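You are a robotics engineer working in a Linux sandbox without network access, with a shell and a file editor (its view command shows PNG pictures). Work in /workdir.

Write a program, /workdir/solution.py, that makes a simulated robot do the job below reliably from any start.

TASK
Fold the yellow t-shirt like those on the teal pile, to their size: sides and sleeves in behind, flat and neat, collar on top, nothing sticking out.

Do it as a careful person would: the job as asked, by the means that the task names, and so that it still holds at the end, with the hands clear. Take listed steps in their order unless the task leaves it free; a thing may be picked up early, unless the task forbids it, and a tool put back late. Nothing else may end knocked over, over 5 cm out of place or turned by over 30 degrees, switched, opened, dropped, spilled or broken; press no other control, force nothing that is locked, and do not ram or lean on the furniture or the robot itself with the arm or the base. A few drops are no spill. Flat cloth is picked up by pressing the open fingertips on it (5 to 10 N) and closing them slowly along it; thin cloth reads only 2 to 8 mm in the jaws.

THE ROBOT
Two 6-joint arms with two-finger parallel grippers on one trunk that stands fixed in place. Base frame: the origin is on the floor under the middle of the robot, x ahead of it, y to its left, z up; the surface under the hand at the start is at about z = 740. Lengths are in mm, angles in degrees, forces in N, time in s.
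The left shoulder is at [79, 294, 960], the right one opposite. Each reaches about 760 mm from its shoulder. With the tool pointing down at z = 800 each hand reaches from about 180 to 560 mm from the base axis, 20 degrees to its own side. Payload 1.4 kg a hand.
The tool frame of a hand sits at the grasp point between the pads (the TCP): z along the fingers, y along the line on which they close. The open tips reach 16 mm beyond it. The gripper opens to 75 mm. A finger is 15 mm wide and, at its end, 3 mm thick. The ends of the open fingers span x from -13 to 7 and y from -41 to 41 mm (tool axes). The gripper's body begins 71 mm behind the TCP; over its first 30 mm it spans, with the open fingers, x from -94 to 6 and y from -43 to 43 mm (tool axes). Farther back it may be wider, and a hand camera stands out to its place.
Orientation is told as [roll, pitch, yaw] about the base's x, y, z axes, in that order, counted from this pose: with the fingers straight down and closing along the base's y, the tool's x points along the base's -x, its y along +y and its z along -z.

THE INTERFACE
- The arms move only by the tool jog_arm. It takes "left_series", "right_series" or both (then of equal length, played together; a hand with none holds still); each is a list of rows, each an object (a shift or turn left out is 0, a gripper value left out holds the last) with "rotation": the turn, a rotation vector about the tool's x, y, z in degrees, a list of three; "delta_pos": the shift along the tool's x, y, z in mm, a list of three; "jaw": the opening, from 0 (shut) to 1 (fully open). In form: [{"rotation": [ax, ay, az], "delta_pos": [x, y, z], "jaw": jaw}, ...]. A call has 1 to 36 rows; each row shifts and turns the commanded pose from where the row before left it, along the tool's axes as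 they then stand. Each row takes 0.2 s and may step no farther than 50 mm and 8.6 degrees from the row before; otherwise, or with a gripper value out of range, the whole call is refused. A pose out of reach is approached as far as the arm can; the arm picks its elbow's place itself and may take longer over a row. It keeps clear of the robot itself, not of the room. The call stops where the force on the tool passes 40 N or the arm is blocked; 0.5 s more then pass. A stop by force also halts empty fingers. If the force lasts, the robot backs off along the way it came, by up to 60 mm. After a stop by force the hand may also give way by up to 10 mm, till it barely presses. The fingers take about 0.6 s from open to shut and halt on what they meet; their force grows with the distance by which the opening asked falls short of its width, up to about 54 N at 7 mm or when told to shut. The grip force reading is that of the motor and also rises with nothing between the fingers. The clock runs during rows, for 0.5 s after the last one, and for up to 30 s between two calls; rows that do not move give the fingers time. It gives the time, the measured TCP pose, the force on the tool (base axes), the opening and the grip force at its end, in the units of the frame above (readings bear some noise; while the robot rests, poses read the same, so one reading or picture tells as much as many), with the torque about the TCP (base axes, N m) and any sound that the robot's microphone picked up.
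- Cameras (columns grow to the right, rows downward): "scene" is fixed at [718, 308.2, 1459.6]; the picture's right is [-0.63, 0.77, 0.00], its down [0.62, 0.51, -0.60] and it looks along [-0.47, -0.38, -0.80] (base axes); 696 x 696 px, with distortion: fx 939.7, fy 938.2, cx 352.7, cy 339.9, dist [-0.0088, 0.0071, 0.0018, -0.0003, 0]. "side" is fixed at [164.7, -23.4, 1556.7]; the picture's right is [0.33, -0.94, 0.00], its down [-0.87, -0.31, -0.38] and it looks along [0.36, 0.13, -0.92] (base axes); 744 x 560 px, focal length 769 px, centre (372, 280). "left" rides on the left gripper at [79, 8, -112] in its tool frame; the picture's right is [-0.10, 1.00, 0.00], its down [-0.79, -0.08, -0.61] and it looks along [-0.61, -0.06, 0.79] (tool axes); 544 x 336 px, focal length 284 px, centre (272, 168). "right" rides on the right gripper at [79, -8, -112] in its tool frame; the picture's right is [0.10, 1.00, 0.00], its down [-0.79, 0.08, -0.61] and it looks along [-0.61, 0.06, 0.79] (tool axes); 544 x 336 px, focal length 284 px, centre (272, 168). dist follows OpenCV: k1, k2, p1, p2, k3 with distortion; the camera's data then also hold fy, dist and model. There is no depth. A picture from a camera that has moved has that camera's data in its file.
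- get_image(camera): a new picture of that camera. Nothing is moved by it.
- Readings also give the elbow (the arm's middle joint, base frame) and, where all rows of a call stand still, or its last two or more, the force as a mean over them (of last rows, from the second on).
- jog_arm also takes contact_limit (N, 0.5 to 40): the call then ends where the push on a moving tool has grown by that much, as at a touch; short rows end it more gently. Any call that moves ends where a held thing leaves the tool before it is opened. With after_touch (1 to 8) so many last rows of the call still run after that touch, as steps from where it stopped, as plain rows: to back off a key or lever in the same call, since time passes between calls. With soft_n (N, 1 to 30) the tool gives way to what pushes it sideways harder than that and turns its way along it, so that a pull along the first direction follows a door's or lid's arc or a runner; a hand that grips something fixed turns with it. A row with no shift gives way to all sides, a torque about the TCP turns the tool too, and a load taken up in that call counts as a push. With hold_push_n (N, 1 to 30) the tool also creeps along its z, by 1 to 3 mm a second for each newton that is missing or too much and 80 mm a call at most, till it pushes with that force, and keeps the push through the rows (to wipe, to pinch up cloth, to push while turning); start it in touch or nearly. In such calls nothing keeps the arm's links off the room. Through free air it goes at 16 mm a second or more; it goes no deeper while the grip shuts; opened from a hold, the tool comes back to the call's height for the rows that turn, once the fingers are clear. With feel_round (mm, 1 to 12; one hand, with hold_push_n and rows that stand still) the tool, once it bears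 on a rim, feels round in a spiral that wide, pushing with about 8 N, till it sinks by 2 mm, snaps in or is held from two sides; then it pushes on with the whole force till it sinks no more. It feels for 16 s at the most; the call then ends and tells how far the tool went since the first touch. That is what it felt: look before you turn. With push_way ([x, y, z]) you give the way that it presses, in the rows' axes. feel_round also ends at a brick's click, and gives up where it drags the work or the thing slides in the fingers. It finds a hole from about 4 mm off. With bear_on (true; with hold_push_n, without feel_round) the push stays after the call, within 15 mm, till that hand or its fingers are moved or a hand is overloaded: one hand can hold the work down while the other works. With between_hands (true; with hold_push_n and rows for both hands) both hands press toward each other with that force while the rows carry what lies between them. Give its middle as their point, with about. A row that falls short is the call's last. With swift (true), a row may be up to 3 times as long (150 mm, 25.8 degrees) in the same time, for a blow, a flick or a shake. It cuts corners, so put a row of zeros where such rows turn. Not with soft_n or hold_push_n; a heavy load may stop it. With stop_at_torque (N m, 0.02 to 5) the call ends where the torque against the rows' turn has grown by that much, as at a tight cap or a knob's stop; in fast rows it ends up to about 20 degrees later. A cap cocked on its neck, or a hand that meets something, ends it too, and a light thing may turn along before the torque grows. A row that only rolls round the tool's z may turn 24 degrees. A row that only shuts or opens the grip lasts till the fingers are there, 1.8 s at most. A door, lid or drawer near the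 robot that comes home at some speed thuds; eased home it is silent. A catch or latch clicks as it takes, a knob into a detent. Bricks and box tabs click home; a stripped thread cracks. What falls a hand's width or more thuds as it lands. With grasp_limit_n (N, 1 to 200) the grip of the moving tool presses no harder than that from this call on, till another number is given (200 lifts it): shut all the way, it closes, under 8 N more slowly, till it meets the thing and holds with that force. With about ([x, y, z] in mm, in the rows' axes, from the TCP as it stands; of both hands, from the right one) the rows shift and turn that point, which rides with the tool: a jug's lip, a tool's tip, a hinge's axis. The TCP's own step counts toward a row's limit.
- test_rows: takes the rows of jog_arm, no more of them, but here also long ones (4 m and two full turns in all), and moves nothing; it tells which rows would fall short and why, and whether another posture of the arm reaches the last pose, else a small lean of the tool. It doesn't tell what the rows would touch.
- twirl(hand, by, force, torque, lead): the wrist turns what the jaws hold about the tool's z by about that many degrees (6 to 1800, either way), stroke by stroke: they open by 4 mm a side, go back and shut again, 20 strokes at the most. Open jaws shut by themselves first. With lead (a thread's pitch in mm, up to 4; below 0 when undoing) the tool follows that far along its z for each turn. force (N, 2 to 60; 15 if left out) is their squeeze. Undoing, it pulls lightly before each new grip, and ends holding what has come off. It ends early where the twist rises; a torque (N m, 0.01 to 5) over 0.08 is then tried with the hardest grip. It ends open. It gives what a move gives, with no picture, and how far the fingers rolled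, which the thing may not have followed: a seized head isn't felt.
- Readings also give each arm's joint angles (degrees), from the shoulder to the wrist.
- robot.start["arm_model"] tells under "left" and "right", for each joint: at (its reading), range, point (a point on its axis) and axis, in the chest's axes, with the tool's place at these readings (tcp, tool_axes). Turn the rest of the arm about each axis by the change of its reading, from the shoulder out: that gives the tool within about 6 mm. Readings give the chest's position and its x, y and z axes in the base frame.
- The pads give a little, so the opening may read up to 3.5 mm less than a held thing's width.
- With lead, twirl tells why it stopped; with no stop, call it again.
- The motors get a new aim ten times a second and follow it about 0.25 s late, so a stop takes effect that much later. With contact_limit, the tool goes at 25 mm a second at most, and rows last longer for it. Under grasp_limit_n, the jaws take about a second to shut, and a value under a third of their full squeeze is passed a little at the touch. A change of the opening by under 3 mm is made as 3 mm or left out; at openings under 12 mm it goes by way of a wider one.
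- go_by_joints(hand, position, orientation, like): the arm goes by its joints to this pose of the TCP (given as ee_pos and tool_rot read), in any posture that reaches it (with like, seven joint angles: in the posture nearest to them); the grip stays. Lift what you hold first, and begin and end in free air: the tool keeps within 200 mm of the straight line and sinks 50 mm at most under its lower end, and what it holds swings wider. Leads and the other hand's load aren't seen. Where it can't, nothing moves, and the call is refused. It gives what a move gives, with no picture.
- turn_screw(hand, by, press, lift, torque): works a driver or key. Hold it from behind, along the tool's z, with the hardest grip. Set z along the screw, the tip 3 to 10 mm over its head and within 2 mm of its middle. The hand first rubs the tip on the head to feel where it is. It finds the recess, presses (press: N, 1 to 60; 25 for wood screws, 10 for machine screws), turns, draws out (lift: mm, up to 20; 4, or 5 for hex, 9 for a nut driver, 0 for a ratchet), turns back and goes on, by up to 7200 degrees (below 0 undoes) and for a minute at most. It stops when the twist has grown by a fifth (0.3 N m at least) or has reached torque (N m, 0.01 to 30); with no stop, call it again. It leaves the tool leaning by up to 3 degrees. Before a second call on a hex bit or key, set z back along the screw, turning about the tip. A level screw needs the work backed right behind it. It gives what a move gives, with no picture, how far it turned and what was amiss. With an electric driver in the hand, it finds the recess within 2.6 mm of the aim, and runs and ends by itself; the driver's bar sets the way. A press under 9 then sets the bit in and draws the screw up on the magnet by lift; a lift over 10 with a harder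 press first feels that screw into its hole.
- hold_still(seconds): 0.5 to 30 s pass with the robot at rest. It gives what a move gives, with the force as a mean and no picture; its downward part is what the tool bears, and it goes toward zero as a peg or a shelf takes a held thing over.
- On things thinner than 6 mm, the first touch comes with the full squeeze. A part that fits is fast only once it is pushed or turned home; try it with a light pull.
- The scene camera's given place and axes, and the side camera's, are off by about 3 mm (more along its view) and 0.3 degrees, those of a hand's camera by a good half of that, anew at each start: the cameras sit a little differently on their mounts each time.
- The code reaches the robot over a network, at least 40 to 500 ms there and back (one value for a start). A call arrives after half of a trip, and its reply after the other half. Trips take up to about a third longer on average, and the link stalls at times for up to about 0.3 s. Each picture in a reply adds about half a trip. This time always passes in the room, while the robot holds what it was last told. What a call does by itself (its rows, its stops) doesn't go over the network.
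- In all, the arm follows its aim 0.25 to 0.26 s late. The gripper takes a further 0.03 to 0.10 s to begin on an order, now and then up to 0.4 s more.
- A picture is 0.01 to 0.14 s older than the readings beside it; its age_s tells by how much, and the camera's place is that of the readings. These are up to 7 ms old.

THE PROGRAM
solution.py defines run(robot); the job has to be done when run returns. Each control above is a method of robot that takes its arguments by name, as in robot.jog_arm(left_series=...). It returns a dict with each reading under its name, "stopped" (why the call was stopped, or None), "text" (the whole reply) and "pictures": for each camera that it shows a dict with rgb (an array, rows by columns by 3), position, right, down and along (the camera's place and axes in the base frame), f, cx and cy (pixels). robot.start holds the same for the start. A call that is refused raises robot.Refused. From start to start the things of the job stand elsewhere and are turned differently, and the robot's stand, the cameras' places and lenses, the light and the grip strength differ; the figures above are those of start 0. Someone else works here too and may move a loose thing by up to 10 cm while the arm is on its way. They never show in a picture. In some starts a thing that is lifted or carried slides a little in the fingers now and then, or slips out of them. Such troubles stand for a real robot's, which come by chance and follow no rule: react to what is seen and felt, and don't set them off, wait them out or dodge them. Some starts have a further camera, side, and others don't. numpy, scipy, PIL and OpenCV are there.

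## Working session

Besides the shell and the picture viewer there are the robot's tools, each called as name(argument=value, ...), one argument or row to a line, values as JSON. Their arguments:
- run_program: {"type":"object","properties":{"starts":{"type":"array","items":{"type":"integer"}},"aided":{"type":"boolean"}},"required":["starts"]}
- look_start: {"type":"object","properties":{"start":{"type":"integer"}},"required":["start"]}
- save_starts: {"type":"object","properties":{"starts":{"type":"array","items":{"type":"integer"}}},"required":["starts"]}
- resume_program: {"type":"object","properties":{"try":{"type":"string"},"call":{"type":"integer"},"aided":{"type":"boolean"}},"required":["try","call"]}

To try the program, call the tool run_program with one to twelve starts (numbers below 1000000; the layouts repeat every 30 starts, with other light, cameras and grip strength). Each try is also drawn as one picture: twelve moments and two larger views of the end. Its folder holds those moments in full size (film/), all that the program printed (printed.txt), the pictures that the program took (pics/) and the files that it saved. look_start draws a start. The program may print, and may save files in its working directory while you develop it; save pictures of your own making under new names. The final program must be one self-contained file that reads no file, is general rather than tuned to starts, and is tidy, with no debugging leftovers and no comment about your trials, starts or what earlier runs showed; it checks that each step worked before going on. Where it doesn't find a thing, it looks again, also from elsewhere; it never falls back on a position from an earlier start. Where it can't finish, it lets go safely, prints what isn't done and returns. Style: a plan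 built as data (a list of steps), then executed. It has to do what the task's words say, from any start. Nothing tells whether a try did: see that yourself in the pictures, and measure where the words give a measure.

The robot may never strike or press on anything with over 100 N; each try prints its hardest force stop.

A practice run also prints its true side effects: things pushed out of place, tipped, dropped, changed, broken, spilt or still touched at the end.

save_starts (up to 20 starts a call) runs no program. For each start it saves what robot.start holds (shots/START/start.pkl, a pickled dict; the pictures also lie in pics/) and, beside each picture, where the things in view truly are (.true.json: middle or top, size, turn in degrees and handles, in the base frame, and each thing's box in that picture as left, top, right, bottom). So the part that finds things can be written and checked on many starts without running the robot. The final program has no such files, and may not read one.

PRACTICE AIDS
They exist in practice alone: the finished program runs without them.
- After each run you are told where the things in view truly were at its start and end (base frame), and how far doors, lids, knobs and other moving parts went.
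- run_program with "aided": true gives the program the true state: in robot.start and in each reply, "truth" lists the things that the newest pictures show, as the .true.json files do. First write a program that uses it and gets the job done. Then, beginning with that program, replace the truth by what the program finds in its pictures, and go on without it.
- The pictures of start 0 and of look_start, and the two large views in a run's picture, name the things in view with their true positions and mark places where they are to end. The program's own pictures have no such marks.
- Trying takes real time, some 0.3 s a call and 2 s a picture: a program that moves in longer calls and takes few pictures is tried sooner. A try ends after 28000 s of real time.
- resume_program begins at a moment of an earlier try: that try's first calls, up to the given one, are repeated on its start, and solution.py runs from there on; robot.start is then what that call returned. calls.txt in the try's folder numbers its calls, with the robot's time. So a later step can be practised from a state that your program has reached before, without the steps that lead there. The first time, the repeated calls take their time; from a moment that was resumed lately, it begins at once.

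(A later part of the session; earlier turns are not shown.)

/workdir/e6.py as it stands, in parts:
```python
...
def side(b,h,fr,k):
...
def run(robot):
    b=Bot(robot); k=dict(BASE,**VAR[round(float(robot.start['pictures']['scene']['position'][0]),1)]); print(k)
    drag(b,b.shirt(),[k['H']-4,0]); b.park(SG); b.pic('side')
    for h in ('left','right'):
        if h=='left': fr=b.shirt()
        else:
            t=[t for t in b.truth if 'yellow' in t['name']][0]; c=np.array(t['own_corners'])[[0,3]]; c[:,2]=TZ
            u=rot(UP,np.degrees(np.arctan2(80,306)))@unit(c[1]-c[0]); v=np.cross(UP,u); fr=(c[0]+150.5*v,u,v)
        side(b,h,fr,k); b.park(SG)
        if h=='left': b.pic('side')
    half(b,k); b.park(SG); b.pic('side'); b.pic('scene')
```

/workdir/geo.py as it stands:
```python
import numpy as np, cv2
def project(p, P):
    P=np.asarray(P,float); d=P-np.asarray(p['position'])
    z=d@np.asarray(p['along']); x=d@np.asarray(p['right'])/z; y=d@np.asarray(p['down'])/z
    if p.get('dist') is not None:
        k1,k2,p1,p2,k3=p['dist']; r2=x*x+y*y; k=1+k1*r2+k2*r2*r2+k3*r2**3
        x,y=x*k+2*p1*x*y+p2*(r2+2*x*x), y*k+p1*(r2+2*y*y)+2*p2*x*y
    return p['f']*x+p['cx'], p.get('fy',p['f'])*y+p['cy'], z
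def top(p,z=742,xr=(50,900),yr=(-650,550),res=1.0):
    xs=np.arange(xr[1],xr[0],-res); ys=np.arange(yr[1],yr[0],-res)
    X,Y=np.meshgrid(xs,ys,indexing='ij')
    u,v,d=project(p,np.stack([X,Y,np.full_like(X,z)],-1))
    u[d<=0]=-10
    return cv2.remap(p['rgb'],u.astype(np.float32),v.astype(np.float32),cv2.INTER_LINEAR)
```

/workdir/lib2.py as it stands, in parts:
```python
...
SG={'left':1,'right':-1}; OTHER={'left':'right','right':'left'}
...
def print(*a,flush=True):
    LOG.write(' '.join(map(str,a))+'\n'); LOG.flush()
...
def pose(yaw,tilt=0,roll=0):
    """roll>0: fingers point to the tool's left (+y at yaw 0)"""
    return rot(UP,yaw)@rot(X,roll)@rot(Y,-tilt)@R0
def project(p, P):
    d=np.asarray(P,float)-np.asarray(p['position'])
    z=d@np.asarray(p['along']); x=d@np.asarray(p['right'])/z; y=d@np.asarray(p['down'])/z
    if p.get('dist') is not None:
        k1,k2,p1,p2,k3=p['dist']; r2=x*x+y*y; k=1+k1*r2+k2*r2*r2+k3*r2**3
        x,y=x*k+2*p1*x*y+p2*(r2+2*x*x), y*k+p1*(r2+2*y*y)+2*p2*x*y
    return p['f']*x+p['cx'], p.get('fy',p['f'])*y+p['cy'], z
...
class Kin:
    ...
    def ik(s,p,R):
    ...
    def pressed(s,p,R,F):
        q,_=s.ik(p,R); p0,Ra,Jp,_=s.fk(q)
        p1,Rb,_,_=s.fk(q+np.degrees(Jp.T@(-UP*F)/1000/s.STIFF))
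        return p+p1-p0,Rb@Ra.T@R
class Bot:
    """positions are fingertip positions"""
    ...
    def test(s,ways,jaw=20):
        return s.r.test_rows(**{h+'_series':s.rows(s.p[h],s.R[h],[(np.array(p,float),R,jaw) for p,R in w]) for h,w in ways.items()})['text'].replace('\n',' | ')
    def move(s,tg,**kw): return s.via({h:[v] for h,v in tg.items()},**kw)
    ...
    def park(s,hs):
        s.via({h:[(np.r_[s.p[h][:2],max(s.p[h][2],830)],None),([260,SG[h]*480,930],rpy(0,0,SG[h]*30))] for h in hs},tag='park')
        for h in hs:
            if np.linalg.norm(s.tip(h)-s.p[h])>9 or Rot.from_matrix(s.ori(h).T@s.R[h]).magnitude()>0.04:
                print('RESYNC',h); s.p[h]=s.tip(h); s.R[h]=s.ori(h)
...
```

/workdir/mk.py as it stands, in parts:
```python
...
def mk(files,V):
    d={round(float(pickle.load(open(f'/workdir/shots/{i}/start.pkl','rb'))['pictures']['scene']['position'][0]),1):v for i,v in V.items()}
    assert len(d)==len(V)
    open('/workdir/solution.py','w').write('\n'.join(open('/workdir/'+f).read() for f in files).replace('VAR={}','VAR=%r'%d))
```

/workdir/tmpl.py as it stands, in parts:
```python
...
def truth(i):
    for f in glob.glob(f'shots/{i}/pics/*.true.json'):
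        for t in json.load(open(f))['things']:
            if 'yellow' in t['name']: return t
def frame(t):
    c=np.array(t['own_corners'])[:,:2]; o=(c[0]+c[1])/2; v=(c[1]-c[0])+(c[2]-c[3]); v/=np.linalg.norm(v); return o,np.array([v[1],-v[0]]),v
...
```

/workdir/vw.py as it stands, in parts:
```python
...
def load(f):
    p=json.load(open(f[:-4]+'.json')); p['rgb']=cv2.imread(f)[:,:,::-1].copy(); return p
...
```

View /workdir/runs/012_start162/film.png

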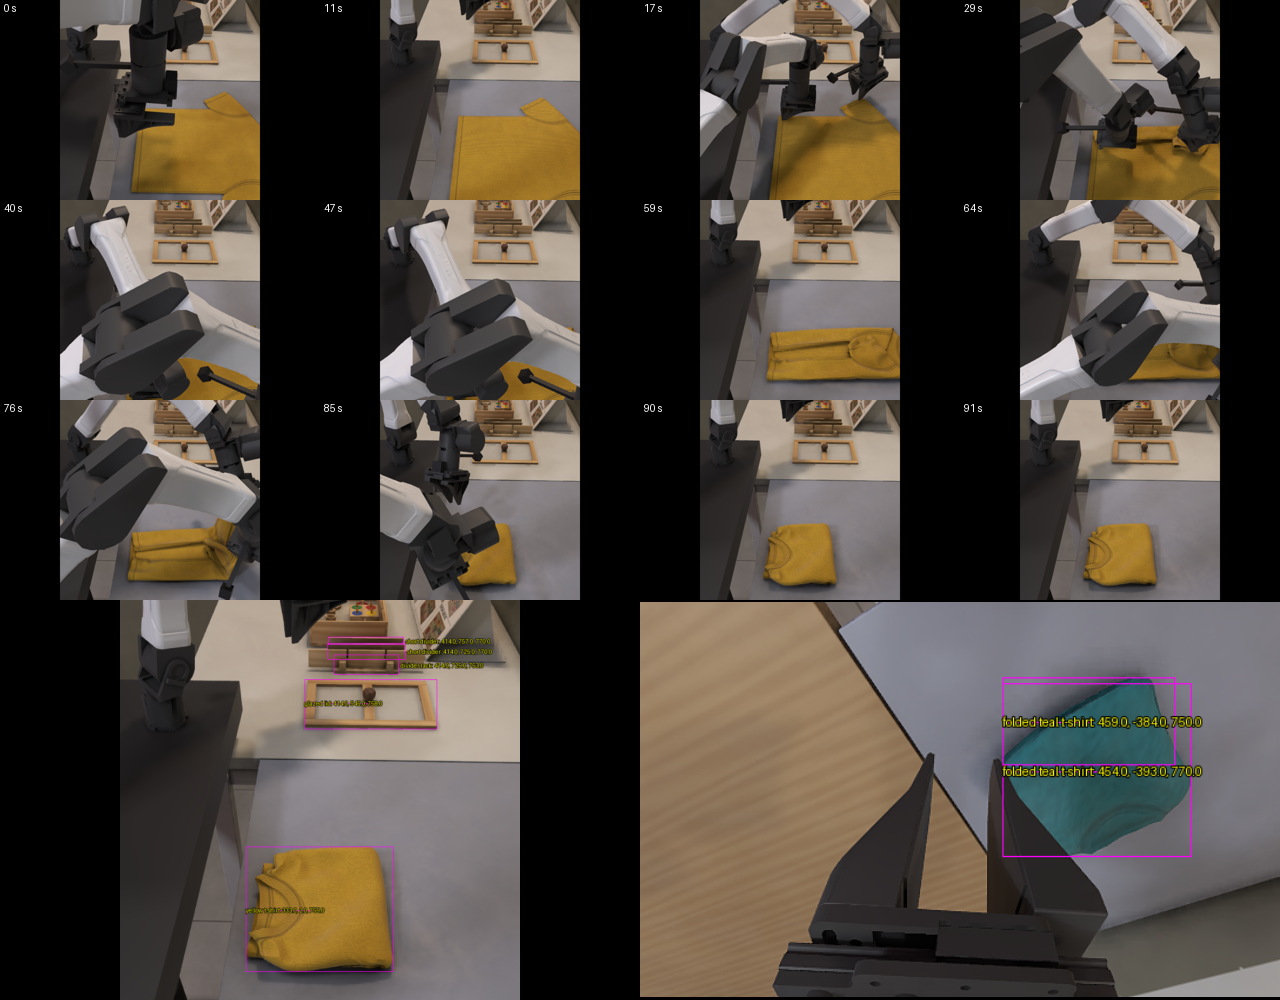

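```bash
cd /workdir && for r in 12 42 72 132 162 192 222; do echo == $r; grep -h "pinch\|^aim\|stopped\|park\|RESYNC" runs/012_start$r/log.txt | sed -E 's/rot=\[[^]]*\] F=\[[^]]*\]//; s/^\[[0-9]+ [0-9]+s //' | cut -c1-120 | awk '/^aim/{printf "%s %s; ",$2,$3; next} /park/{if($0!~/tip=\[ ?2[56][0-9.]* +-?4[78][0-9.]* +9[23][0-9]/)print; next} {print}'; done | cut -c1-150; python3 - <<'E'
import pickle
rec=pickle.load(open('/workdir/runs/012_start102/rec.pkl','rb'))
print(rec[8][0],rec[8][2]['text']); print([r[2]['stopped'] for r in rec if r[2]['stopped']])
E
grep "pic side" runs/012_start162/log.txt | cut -c1-300
```

```text
== 12
left 0.5; right 12.5; t=21.2] pinch l cmd=[496. 225. 717.] tip=[512.7 225.4 741.7]  w=2.1 g=58.5 
t=21.2] pinch r cmd=[262. 142. 717.] tip=[266.3 161.  748.7]  w=2.3 g=58.8 
RESYNC right
right -2.5; left 10.0; t=42.8] pinch r cmd=[ 496. -183.  714.] tip=[ 513.6 -184.2  741.3]  w=1.8 g=58.9 
t=42.8] pinch l cmd=[ 257. -109.  717.] tip=[ 262.6 -129.5  746. ]  w=1.6 g=46.7 
RESYNC left
left 0; right 0; t=65.3] pinch l cmd=[564.  73. 701.] tip=[606.   62.3 747.4]  w=1.8 g=59.2 
t=65.3] pinch r cmd=[552. -75. 703.] tip=[592.3 -63.  748.3]  w=1.8 g=58.6 
== 42
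left 0.5; right 15.0; t=30.6] pinch l cmd=[492. 226. 718.] tip=[507.7 228.5 741.6]  w=2.0 g=17.7 
t=30.6] pinch r cmd=[258. 144. 716.] tip=[262.3 164.9 749.1]  w=2.3 g=38.8 
t=42.8] park r cmd=[ 260. -480.  930.] tip=[ 262.8 -473.6  916.4]  w=22.3 g=0.0 
RESYNC right
right -5.0; left 7.0; t=61.0] pinch r cmd=[ 495. -177.  715.] tip=[ 508.3 -178.   741.4]  w=2.9 g=6.6 
t=61.0] pinch l cmd=[ 254. -102.  718.] tip=[ 259.7 -125.5  746.1]  w=2.3 g=9.3 
t=73.6] park l cmd=[260. 480. 930.] tip=[260.1 467.5 919.6]  w=22.0 g=0.1 
RESYNC left
left 0; right 0; t=92.6] pinch l cmd=[556. 104. 705.] tip=[597.2  97.7 747.2]  w=2.5 g=22.8 
t=92.6] pinch r cmd=[553. -67. 703.] tip=[588.7 -51.4 748.1]  w=2.5 g=38.3 
== 72
left 0.5; right 14.0; t=20.4] pinch l cmd=[493. 226. 717.] tip=[510.  227.5 741.7]  w=1.8 g=49.5 
t=20.4] pinch r cmd=[260. 141. 717.] tip=[263.7 162.5 749. ]  w=2.1 g=50.1 
t=31.1] park r cmd=[ 260. -480.  930.] tip=[ 259.6 -476.1  919.1]  w=22.1 g=0.2 
RESYNC right
right -5.5; left 9.0; t=45.9] pinch r cmd=[ 502. -180.  715.] tip=[ 519.3 -182.2  741.4]  w=1.8 g=58.8 
t=45.9] pinch l cmd=[ 261. -109.  717.] tip=[ 266.3 -129.2  745.8]  w=1.6 g=25.8 
left 0; right 0; t=72.0] pinch l cmd=[562.  92. 707.] tip=[598.9  77.2 748. ]  w=0.0 g=24.4 
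t=72.0] pinch r cmd=[555. -68. 702.] tip=[593.7 -56.1 748.2]  w=2.3 g=47.4 
== 132
left -1.0; right 9.5; t=19.8] pinch l cmd=[496. 224. 717.] tip=[511.1 224.9 741.7]  w=1.7 g=43.5 
t=19.8] pinch r cmd=[261. 138. 717.] tip=[266.2 159.  748.7]  w=2.7 g=49.3 
t=30.1] park r cmd=[ 260. -480.  930.] tip=[ 260.7 -478.6  917.4]  w=21.8 g=0.1 
RESYNC right
right 0.0; left 12.0; t=39.5] pinch r cmd=[ 497. -187.  715.] tip=[ 513.6 -184.2  741.4]  w=1.7 g=59.5 
t=39.5] pinch l cmd=[ 259. -112.  717.] tip=[ 263.6 -132.3  746. ]  w=0.0 g=46.2 
RESYNC left
left 0; right 0; t=60.7] pinch l cmd=[553.  89. 704.] tip=[593.4  79.3 747.4]  w=2.4 g=48.3 
t=60.7] pinch r cmd=[551. -69. 703.] tip=[588.6 -53.7 747.9]  w=3.1 g=40.2 
== 162
left -0.5; right 13.5; t=23.6] pinch l cmd=[496. 223. 716.] tip=[512.4 224.8 741.4]  w=1.9 g=58.8 
t=23.6] pinch r cmd=[261. 142. 717.] tip=[266.6 161.9 749. ]  w=2.7 g=48.8 
right 2.0; left 10.5; t=47.5] pinch r cmd=[ 495. -190.  716.] tip=[ 511.6 -182.   741.2]  w=2.1 g=59.4 
t=47.5] pinch l cmd=[ 258. -112.  717.] tip=[ 264.7 -131.6  746. ]  w=1.3 g=47.9 
t=59.2] park r cmd=[ 260. -480.  930.] tip=[ 260.9 -478.   919.7]  w=22.1 g=0.0 
RESYNC right
left 0; right 0; t=72.3] pinch l cmd=[556.  97. 707.] tip=[593.2  80.4 748. ]  w=2.3 g=39.6 
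t=72.3] pinch r cmd=[562. -63. 701.] tip=[597.7 -47.3 748.6]  w=2.5 g=49.6 
RESYNC left
== 192
left 1.0; right 13.5; t=20.2] pinch l cmd=[494. 224. 717.] tip=[511.3 224.  741.6]  w=1.8 g=32.2 
t=20.2] pinch r cmd=[260. 141. 716.] tip=[265.7 161.  748.8]  w=2.5 g=51.9 
RESYNC right
right -5.0; left 9.5; t=45.5] pinch r cmd=[ 496. -184.  714.] tip=[ 509.8 -184.9  741.2]  w=2.5 g=23.8 
t=45.5] pinch l cmd=[ 256. -110.  717.] tip=[ 261.8 -131.8  746.4]  w=2.0 g=21.1 
t=61.0] park l cmd=[260. 480. 930.] tip=[261.9 477.1 919.4]  w=22.0 g=0.2 
RESYNC left
left 0; right 0; t=76.5] pinch l cmd=[551. 104. 705.] tip=[588.5  93.1 747.4]  w=1.5 g=59.0 
t=76.5] pinch r cmd=[549. -78. 703.] tip=[586.3 -64.5 748.3]  w=3.2 g=26.4 
== 222
left 0.5; right 15.0; t=24.2] pinch l cmd=[505. 233. 715.] tip=[520.9 235.6 741.3]  w=1.9 g=25.3 
t=24.2] pinch r cmd=[260. 144. 717.] tip=[264.6 163.8 749. ]  w=2.7 g=43.3 
t=34.7] park r cmd=[ 260. -480.  930.] tip=[ 259.4 -477.5  919.8]  w=21.6 g=0.2 
RESYNC right
right -4.5; left 9.0; t=48.8] pinch r cmd=[ 507. -188.  713.] tip=[ 522.4 -189.3  741.3]  w=1.8 g=58.6 
t=48.8] pinch l cmd=[ 255. -107.  718.] tip=[ 260.7 -125.8  745.9]  w=2.4 g=31.3 
t=59.7] park l cmd=[260. 480. 930.] tip=[261.2 476.6 919. ]  w=22.2 g=0.1 
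RESYNC left
left 0; right 0; t=70.2] pinch l cmd=[548.  97. 706.] tip=[588.7  88.5 748.1]  w=2.7 g=37.1 
t=70.2] pinch r cmd=[546. -66. 704.] tip=[584.2 -51.5 747.9]  w=3.4 g=39.0 
press time: 17.5
left_ee_pos: [501.4, 230.4, 757.4]
left_tool_rot: [-0.2, -9.9, 34.8]
left_wrist_force: [-4.9, 2.0, 8.2]
left_moment: [-0.12, -0.08, -0.01]
left_gripper_width: 30.0
left_grip_force: 0.1
left_joint angles: [7.7, 51.5, 0.0, 81.1, 39.9, 96.6, 42.0]
left_elbow: [285.1, 270.0, 1124.2]
right_ee_pos: [262.1, 162.7, 764.6]
right_tool_rot: [-0.1, 0.2, 2.2]
right_wrist_force: [0.1, -2.0, 5.9]
right_moment: [-0.1, -0.02, 0.04]
right_gripper_width: 27.9
right_grip_force: 0.0
right_joint angles: [62.1, 75.2, 0.0, 33.7, 71.3, 89.9, 59.9]
right_elbow: [189.0, -57.0, 1028.0]
right hand out of reach, approached as far as the arm can: row 2 (row 2: the arm would meet the robot's body; short by 14.0 mm and 2.0 degrees)
left joints allow a turn about the tool's z of: [160.0, -70.0]
right joints allow a turn about the tool's z of: [50.0, -10.0]
chest position: [-0.1, -0.3, 960.0]
chest axes: [[1.0, 0.0, 0.0002], [0.0, 1.0, 0.0001], [-0.0002, -0.0001, 1.0]]
['stopped in row 5 (left hand): the held thing left the tool; the commanded pose is now the measured one']
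[7] pic side {'centre': [452.0, 11.0, 742.0], 'top_z': 747.0, 'own_corners': [[251.0, -143.0, 742.0], [250.0, 158.0, 742.0], [542.0, 244.0, 742.0], [560.0, -216.0, 742.0]], 'lies_open': 1.0, 'neck': [630.0, 17.0, 742.0]}
[21] pic side {'centre': [447.0, -5.0, 744.0], 'top_z': 766.0, 'own_corners': [[244.0, -132.0, 742.0], [254.0, 34.0, 757.0], [533.0, -3.0, 756.0], [552.0, -208.0, 743.0]], 'lies_open': 0.81, 'neck': [625.0, 24.0, 742.0]}
[35] pic side {'centre': [438.0, 13.0, 747.0], 'top_z': 770.0, 'own_corners': [[249.0, -25.0, 761.0], [246.0, 21.0, 757.0], [525.0, -9.0, 748.0], [534.0, 60.0, 758.0]], 'lies_open': 0.54, 'neck': [616.0, 14.0, 742.0]}
[51] pic side {'centre': [331.0, 2.0, 756.0], 'top_z': 798.0, 'own_corners': [[243.0, -21.0, 761.0], [245.0, 25.0, 758.0], [330.0, 24.0, 749.0], [345.0, -11.0, 749.0]], 'lies_open': 0.28, 'neck': [256.0, -7.0, 783.0]}
[56] pic side {'centre': [333.0, 2.0, 755.0], 'top_z': 785.0, 'own_corners': [[242.0, -21.0, 758.0], [244.0, 23.0, 755.0], [330.0, 24.0, 750.0], [345.0, -10.0, 749.0]], 'lies_open': 0.28, 'neck': [240.0, -5.0, 760.0]}
```

```bash
cd /workdir && python3 - <<'E'
import glob,numpy as np,cv2
from vw import *
rows=[]
for s in (12,42,162,192,222):
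    r=f'runs/012_start{s}'; fs=sorted(glob.glob(r+'/pics/*side.png'))[-1]; fc=sorted(glob.glob(r+'/pics/*scene.png'))[-1]; fl=sorted(glob.glob(r+'/pics/*left.png'))[-1]
    a=top(load(fs),760,(190,470),(-140,140),280/310); p=load(fc); u,v,_=project(p,[330,0,760]); b=cv2.resize(cv2.getRectSubPix(p['rgb'],(330,330),(float(u),float(v))),(310,310))
    c=cv2.resize(load(fl)['rgb'][:,104:440],(310,310))
    rows.append(np.vstack([a[:310,:310],b,c]))
cv2.imwrite('view/z.png',np.hstack(rows)[:,:,::-1])
E
for r in 12 42 162 192 222; do grep "pic side" runs/012_start$r/log.txt | tail -1| cut -c1-300; done
```

```text
[58] pic side {'centre': [330.0, -1.0, 755.0], 'top_z': 783.0, 'own_corners': [[254.0, -11.0, 751.0], [251.0, 17.0, 750.0], [316.0, 24.0, 750.0], [326.0, -52.0, 753.0]], 'lies_open': 0.27, 'neck': [233.0, 10.0, 748.0]}
[56] pic side {'centre': [331.0, -6.0, 755.0], 'top_z': 781.0, 'own_corners': [[247.0, -19.0, 748.0], [250.0, 27.0, 750.0], [301.0, -5.0, 745.0], [341.0, -82.0, 751.0]], 'lies_open': 0.28, 'neck': [235.0, 1.0, 748.0]}
[56] pic side {'centre': [333.0, 2.0, 755.0], 'top_z': 785.0, 'own_corners': [[242.0, -21.0, 758.0], [244.0, 23.0, 755.0], [330.0, 24.0, 750.0], [345.0, -10.0, 749.0]], 'lies_open': 0.28, 'neck': [240.0, -5.0, 760.0]}
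[56] pic side {'centre': [325.0, 9.0, 755.0], 'top_z': 780.0, 'own_corners': [[257.0, -12.0, 755.0], [251.0, 25.0, 755.0], [326.0, 24.0, 757.0], [305.0, -19.0, 754.0]], 'lies_open': 0.31, 'neck': [224.0, 11.0, 742.0]}
[56] pic side {'centre': [336.0, 2.0, 756.0], 'top_z': 783.0, 'own_corners': [[244.0, -16.0, 750.0], [249.0, 29.0, 755.0], [354.0, 15.0, 745.0], [328.0, -39.0, 754.0]], 'lies_open': 0.27, 'neck': [242.0, 1.0, 754.0]}
```

View /workdir/view/z.png

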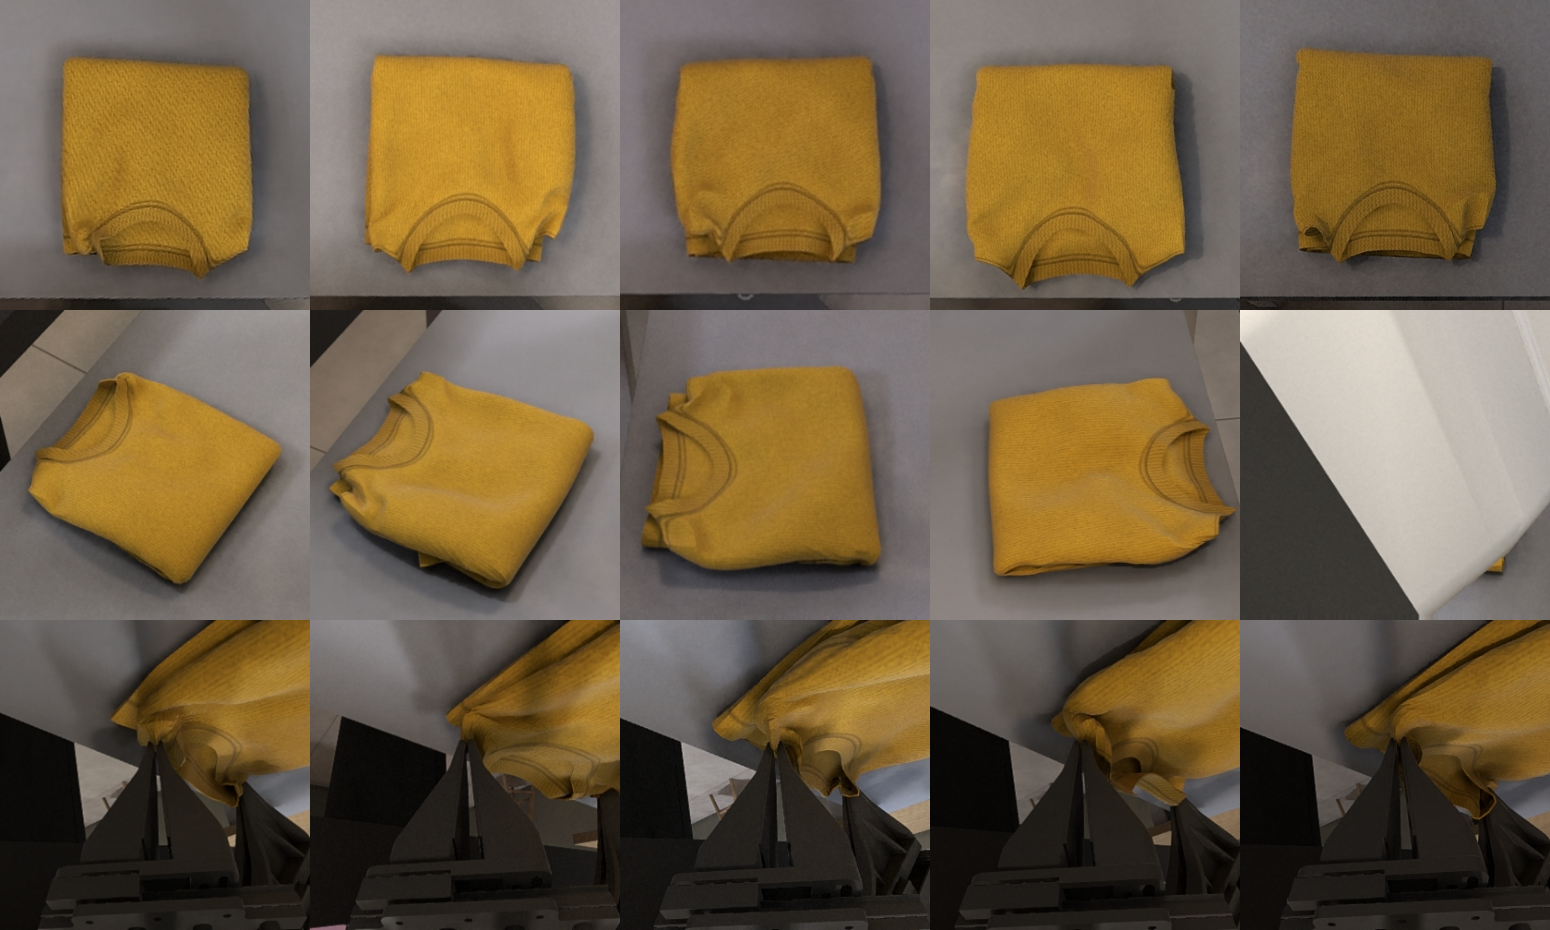

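```bash
cd /workdir && cat > lay.py <<'E'
import json,glob,pickle,numpy as np,cv2
from tmpl import *
HALF=[(0,150),(229,151),(215,186),(295,237),(352,142),(383,70),(397,50),(386,28)]
OUT=np.array(HALF+[(s,-t) for s,t in HALF[::-1]],float)
def things(i):
    d={}
    for f in glob.glob(f'shots/{i}/pics/*.true.json'):
        for t in json.load(open(f))['things']: d[t['name']+str(t['centre'])]=t
    return list(d.values())
def teal(i):
    P=[]
    for t in things(i):
        if 'teal' in t['name']:
            a=np.radians([v for k,v in t.items() if 'turn' in k or 'yaw' in k][0]); u=np.array([np.cos(a),np.sin(a)]); v=np.array([-u[1],u[0]]); sz=t['size']
            P+=[np.array(t['centre'][:2])+u*sz[0]/2*p+v*sz[1]/2*q for p in(-1,1) for q in(-1,1)]
    return cv2.convexHull(np.array(P,np.float32)) if P else None
def gap(hull,pts):
    D=np.vstack([np.linspace(pts[i],pts[(i+1)%len(pts)],12) for i in range(len(pts))])
    return min(-cv2.pointPolygonTest(hull,(float(x),float(y)),True) for x,y in D)
if __name__=='__main__':
    print([t for t in things(0) if 'teal' in t['name']][0])
    ims=[]
    for i in range(30):
        o,u,v=frame(truth(i)); H=teal(i); P=o+OUT[:,:1]*u+OUT[:,1:]*v
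        if H is None: print(i,'no teal',np.round(o)); continue
        y0=next(y for y in range(-200,300,5) if all(gap(H,OUT+[255,yy])>25 for yy in (y,y+20,y+50,y+100,y+200)))
        print(i,'hem',np.round(o),'ang %.0f'%np.degrees(np.arctan2(u[1],u[0])),'teal x',np.round([H[:,0,0].min(),H[:,0,0].max()]),'ymax %.0f'%H[:,0,1].max(),'gap %.0f'%gap(H,P),'y0min',y0)
E
python3 lay.py
```

```text
{'name': 'folded teal t-shirt', 'centre': [542.0, -320.0, 770.0], 'size': [180.0, 199.0, 20.0], 'yaw': -96.0, 'tilt': 0, 'foot_top_z': [760.0, 781.0]}
0 hem [353.  58.] ang 3 teal x [434. 658.] ymax -212 gap 75 y0min 40
1 hem [300.  12.] ang -6 teal x [279. 502.] ymax -335 gap 121 y0min -120
2 hem [ 266. -126.] ang 21 teal x [204. 442.] ymax -346 gap 96 y0min -170
3 hem [281.  84.] ang -10 teal x [328. 581.] ymax -248 gap 97 y0min -45
4 hem [262.  80.] ang -9 teal x [333. 560.] ymax -280 gap 102 y0min -45
5 hem [248. -54.] ang 3 teal x [286. 542.] ymax -355 gap 107 y0min -135
6 hem [289. 124.] ang 2 teal x [305. 522.] ymax -198 gap 131 y0min 35
7 hem [221. 104.] ang 0 teal x [261. 496.] ymax -180 gap 95 y0min 10
8 hem [234.  98.] ang -11 teal x [188. 446.] ymax -217 gap 112 y0min -40
9 hem [190. 124.] ang -1 teal x [204. 422.] ymax -187 gap 95 y0min -10
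10 hem [299. -49.] ang 0 teal x [349. 559.] ymax -364 gap 91 y0min -105
11 hem [254. -63.] ang 14 teal x [258. 471.] ymax -350 gap 145 y0min -135
12 hem [252.  42.] ang 0 teal x [342. 569.] ymax -283 gap 89 y0min -20
13 hem [289.  44.] ang 3 teal x [256. 472.] ymax -314 gap 193 y0min -110
14 hem [226.  72.] ang -6 teal x [207. 447.] ymax -264 gap 133 y0min -85
15 hem [254. 156.] ang -9 teal x [307. 529.] ymax -238 gap 133 y0min -5
16 hem [320.  98.] ang 3 teal x [433. 649.] ymax -160 gap 54 y0min 95
17 hem [304. -40.] ang 12 teal x [292. 508.] ymax -295 gap 109 y0min -70
18 hem [262. -80.] ang 7 teal x [327. 537.] ymax -418 gap 152 y0min -165
19 hem [218.  80.] ang 15 teal x [206. 431.] ymax -136 gap 74 y0min 40
20 hem [217.  -8.] ang -10 teal x [206. 417.] ymax -335 gap 75 y0min -160
21 hem [262. -56.] ang 13 teal x [317. 556.] ymax -327 gap 137 y0min -110
22 hem [308.  58.] ang 9 teal x [304. 522.] ymax -180 gap 96 y0min 65
23 hem [249. -42.] ang -0 teal x [247. 489.] ymax -356 gap 141 y0min -180
24 hem [221.  78.] ang -13 teal x [274. 529.] ymax -248 gap 68 y0min -70
25 hem [208.  32.] ang -10 teal x [243. 487.] ymax -305 gap 55 y0min -125
26 hem [178.  69.] ang 4 teal x [215. 449.] ymax -205 gap 110 y0min -30
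27 hem [246. 103.] ang -5 teal x [358. 568.] ymax -269 gap 114 y0min -10
28 hem [267.  66.] ang 8 teal x [312. 546.] ymax -232 gap 129 y0min 15
29 hem [262. 107.] ang 11 teal x [271. 487.] ymax -145 gap 111 y0min 80
```

```bash
cd /workdir && python3 - <<'E'
import glob,numpy as np,cv2
from vw import *
rows=[]
for s in (72,192,222):
    r=f'runs/012_start{s}'; t=[]
    for h in('left','right'):
        fl=sorted(glob.glob(r+f'/pics/*{h}.png')); fl=fl[-4:-1] if h=='left' else fl[-3:]
        t+=[cv2.resize(load(f)['rgb'][20:200,182:362],(260,260),interpolation=cv2.INTER_CUBIC) for f in fl]
    rows.append(np.hstack(t))
t=[]
for s in (132,102,162):
    fl=sorted(glob.glob(f'runs/012_start{s}/pics/*left.png'))[3:5]
    t+=[cv2.resize(load(f)['rgb'][20:200,182:362],(260,260),interpolation=cv2.INTER_CUBIC) for f in fl]
rows.append(np.hstack(t))
cv2.imwrite('view/z.png',np.vstack(rows)[:,:,::-1])
E
```

```text
(no output)
```

View /workdir/view/z.png

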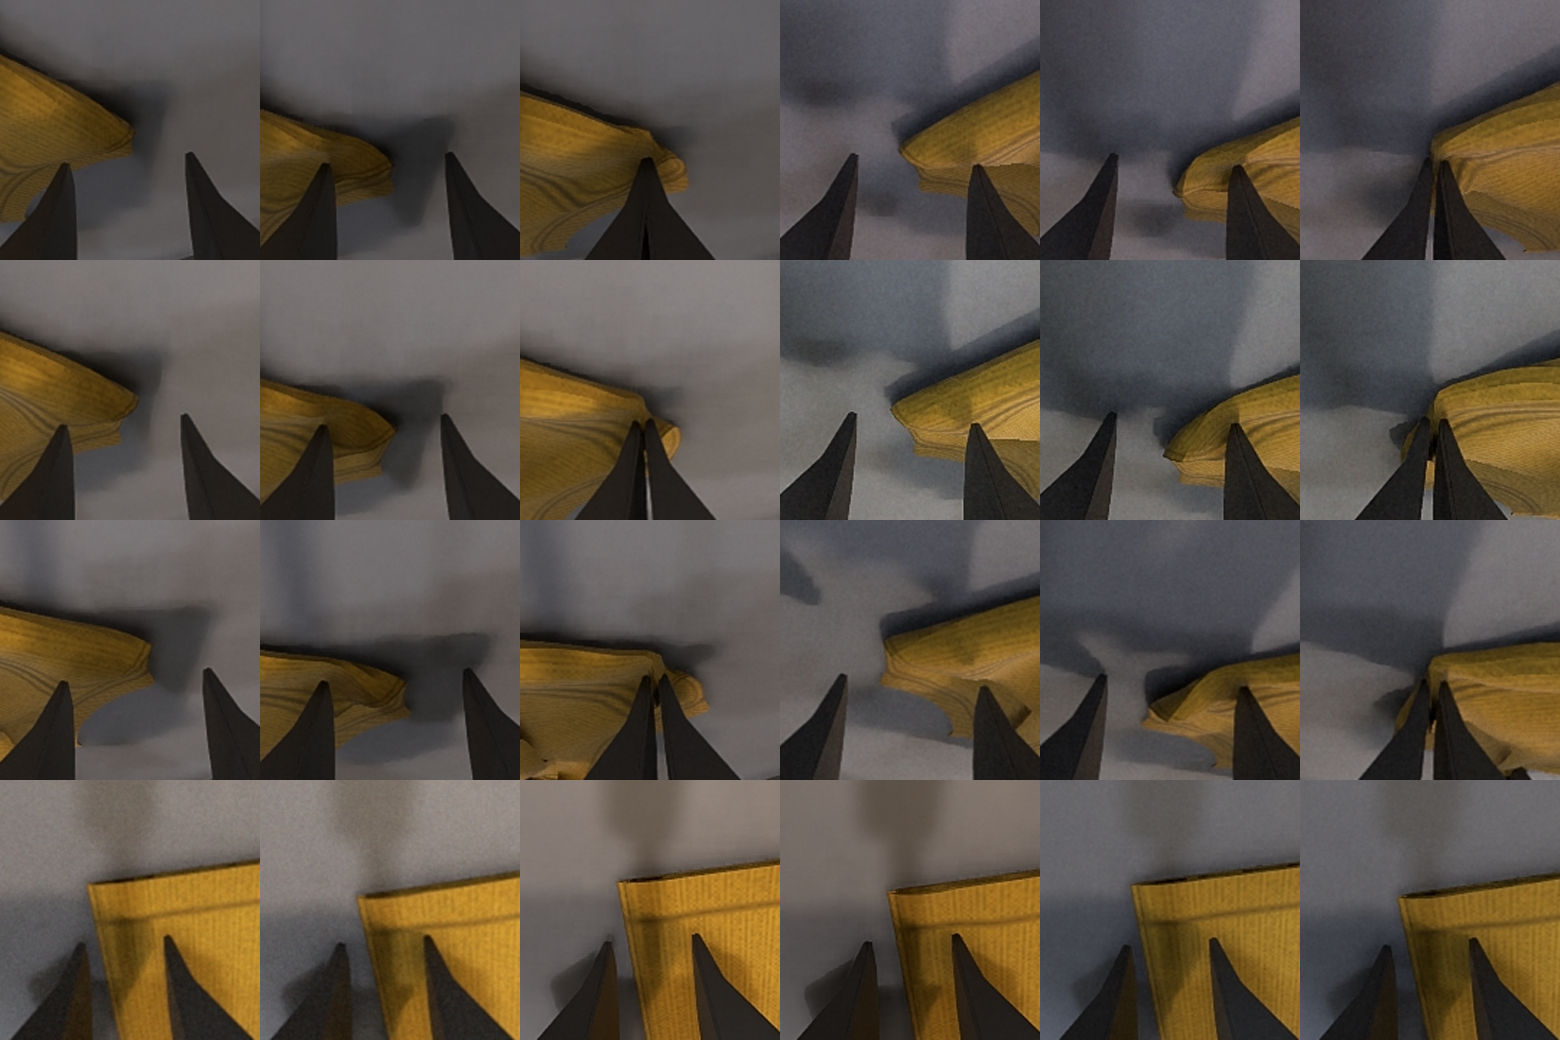

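```bash
cd /workdir && python3 - <<'E'
import pickle,numpy as np,cv2
from geo import *
ims=[]
for i in range(30):
    st=pickle.load(open(f'shots/{i}/start.pkl','rb'))['pictures']
    a=top(st['side'],740,(40,400),(-450,450),3.5); b=top(st['scene'],740,(40,400),(-450,450),3.5)
    im=np.vstack([a,b])
    for x in (150,250):
        for o in (0,a.shape[0]): im[int((400-x)/3.5)+o,:12]=(255,0,0); im[int((400-x)/3.5)+o,-12:]=(255,0,0)
    cv2.putText(im,str(i),(3,14),0,0.5,(255,0,255),2); ims.append(im)
cv2.imwrite('view/z.png',np.vstack([np.hstack(ims[i:i+6]) for i in range(0,30,6)])[:,:,::-1])
E
```

```text
(no output)
```

View /workdir/view/z.png

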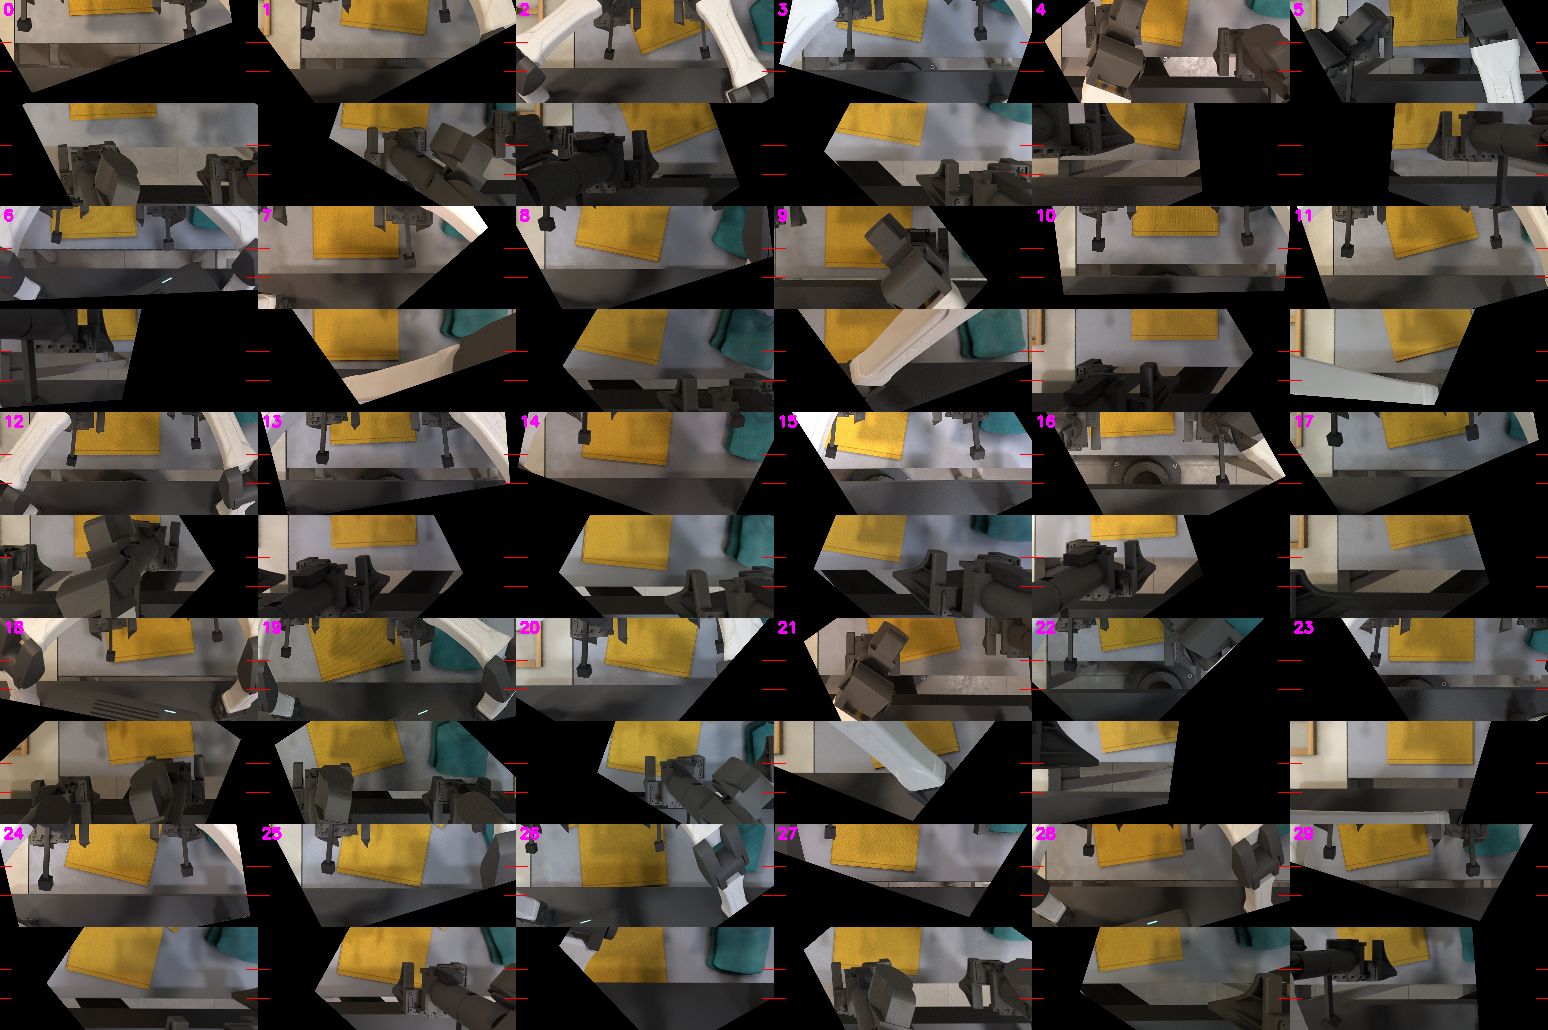

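```bash
cd /workdir && cat > e5.py <<'E'
import re
def short(t):
    m=re.findall(r'(left|right) hand would fall short.*?\(row \d+: (.*?); short by ([\d.]+)',t)
    return 'ok' if not m else ','.join(h[0]+{'y':'B','m':'A'}.get(w[-1],'R')+d.split('.')[0] for h,w,d in m)
def run(robot):
    b=Bot(robot)
    b.park(['left'])
    b.move({'right':([290,50,830],pose(0))},jaw=30,tag='ready')
    for yaw,tilt in ((0,0),(0,-6),(15,5)):
        print('hem',yaw,tilt)
        for x in (245,260,275,290):
            out=[]
            for y in (100,120,140,160,175):
                P=np.array([x,y,745.]); p,R=b.kin['right'].pressed(P,pose(yaw,tilt),7)
                out.append('%d:%s(%d)'%(y,short(b.test({'right':[(P,pose(yaw,tilt)),(p,R)]})),b.kin['right'].ik(P,pose(yaw,tilt))[0][2]))
            print(x,out)
    b.move({h:([370,SG[h]*120,830],pose(-SG[h]*30)) for h in SG},tag='ready')
    for yaw,tilt in ((0,0),(35,0),(35,10),(35,20),(60,15)):
        out=[]
        for y0,half in ((0,58),(60,58),(110,58),(0,80),(60,80),(120,100)):
            out.append('%d/%d:%s'%(y0,half,short(b.test({h:[([375,y0+SG[h]*half,790],pose(-SG[h]*yaw,tilt)),b.kin[h].pressed(np.array([375,y0+SG[h]*half,745.]),pose(-SG[h]*yaw,tilt),4)] for h in SG},40))))
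        print('slide',yaw,tilt,out)
E
cat lib2.py e5.py > solution.py
```

```text
(no output)
```

run_program(
  starts=[10],
)

```text
start 10: the program ran to its end; ended at 26 s after 93 calls; force stops 0; side effects: none; picture: runs/013_start10/film.png
truly, at the start (base frame, mm): yellow t-shirt middle [504.0, -48.0, 742.0], its own corners (two of the hem, then the upper outer ends) [[300.0, -200.0, 742.0], [298.0, 102.0, 742.0], [604.0, 183.0, 743.0], [606.0, -278.0, 743.0]], the middle of its top edge [684.0, -47.0, 742.0], 100% lying open; folded teal t-shirt middle [452.0, -461.0, 770.0], turned -88.0 degrees; folded teal t-shirt middle [458.0, -456.0, 750.0], turned -91.0 degrees
truly, at the end (base frame, mm): yellow t-shirt middle [504.0, -48.0, 742.0], its own corners (two of the hem, then the upper outer ends) [[300.0, -200.0, 742.0], [298.0, 102.0, 742.0], [604.0, 183.0, 743.0], [606.0, -278.0, 743.0]], the middle of its top edge [684.0, -47.0, 742.0], 100% lying open; folded teal t-shirt middle [452.0, -461.0, 770.0], turned -88.0 degrees; folded teal t-shirt middle [458.0, -456.0, 750.0], turned -91.0 degrees; glazed lid middle [414.0, 495.0, 758.0], turned 0.0 degrees
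```

```bash
cd /workdir && grep -v "^\[" $(ls -d runs/*start10 | tail -1)/log.txt
```

```text
hem 0 0
245 ['100:rB20(75)', '120:rB23(67)', '140:rB24(58)', '160:rB27(46)', '175:rB29(32)']
260 ['100:rB11(72)', '120:rB13(63)', '140:rB15(53)', '160:rB18(40)', '175:rB19(19)']
275 ['100:ok(68)', '120:ok(59)', '140:ok(48)', '160:ok(32)', '175:rR9(2)']
290 ['100:ok(64)', '120:ok(54)', '140:ok(42)', '160:ok(13)', '175:rR19(7)']
hem 0 -6
245 ['100:rB4(69)', '120:rB5(61)', '140:rB7(50)', '160:rB9(34)', '175:rR6(17)']
260 ['100:ok(65)', '120:ok(56)', '140:ok(44)', '160:ok(22)', '175:rR17(8)']
275 ['100:ok(61)', '120:ok(50)', '140:ok(36)', '160:rR10(11)', '175:rR27(6)']
290 ['100:ok(55)', '120:ok(44)', '140:ok(24)', '160:rR21(5)', '175:rR36(4)']
hem 15 5
245 ['100:rB29(78)', '120:rB31(70)', '140:rB33(61)', '160:rB3(49)', '175:rB37(37)']
260 ['100:rB28(75)', '120:rB30(66)', '140:rB33(57)', '160:rB35(44)', '175:rB37(30)']
275 ['100:rB9(71)', '120:rB12(63)', '140:rB14(53)', '160:rB16(38)', '175:rB17(13)']
290 ['100:ok(68)', '120:ok(59)', '140:ok(48)', '160:ok(30)', '175:rR11(7)']
slide 0 0 ['0/58:lA35,rA27', '60/58:rA47', '110/58:rA48', '0/80:ok', '60/80:ok', '120/100:ok']
slide 35 0 ['0/58:ok', '60/58:rA81', '110/58:rA101', '0/80:lA20,rA20', '60/80:rA42', '120/100:ok']
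slide 35 10 ['0/58:lA39,rA26', '60/58:rA61', '110/58:lA37,rA80', '0/80:lA7', '60/80:ok', '120/100:ok']
slide 35 20 ['0/58:lA17', '60/58:rA9', '110/58:ok', '0/80:ok', '60/80:ok', '120/100:ok']
slide 60 15 ['0/58:lA34,rA13', '60/58:rA48', '110/58:lA36,rA36', '0/80:ok', '60/80:ok', '120/100:ok']
```

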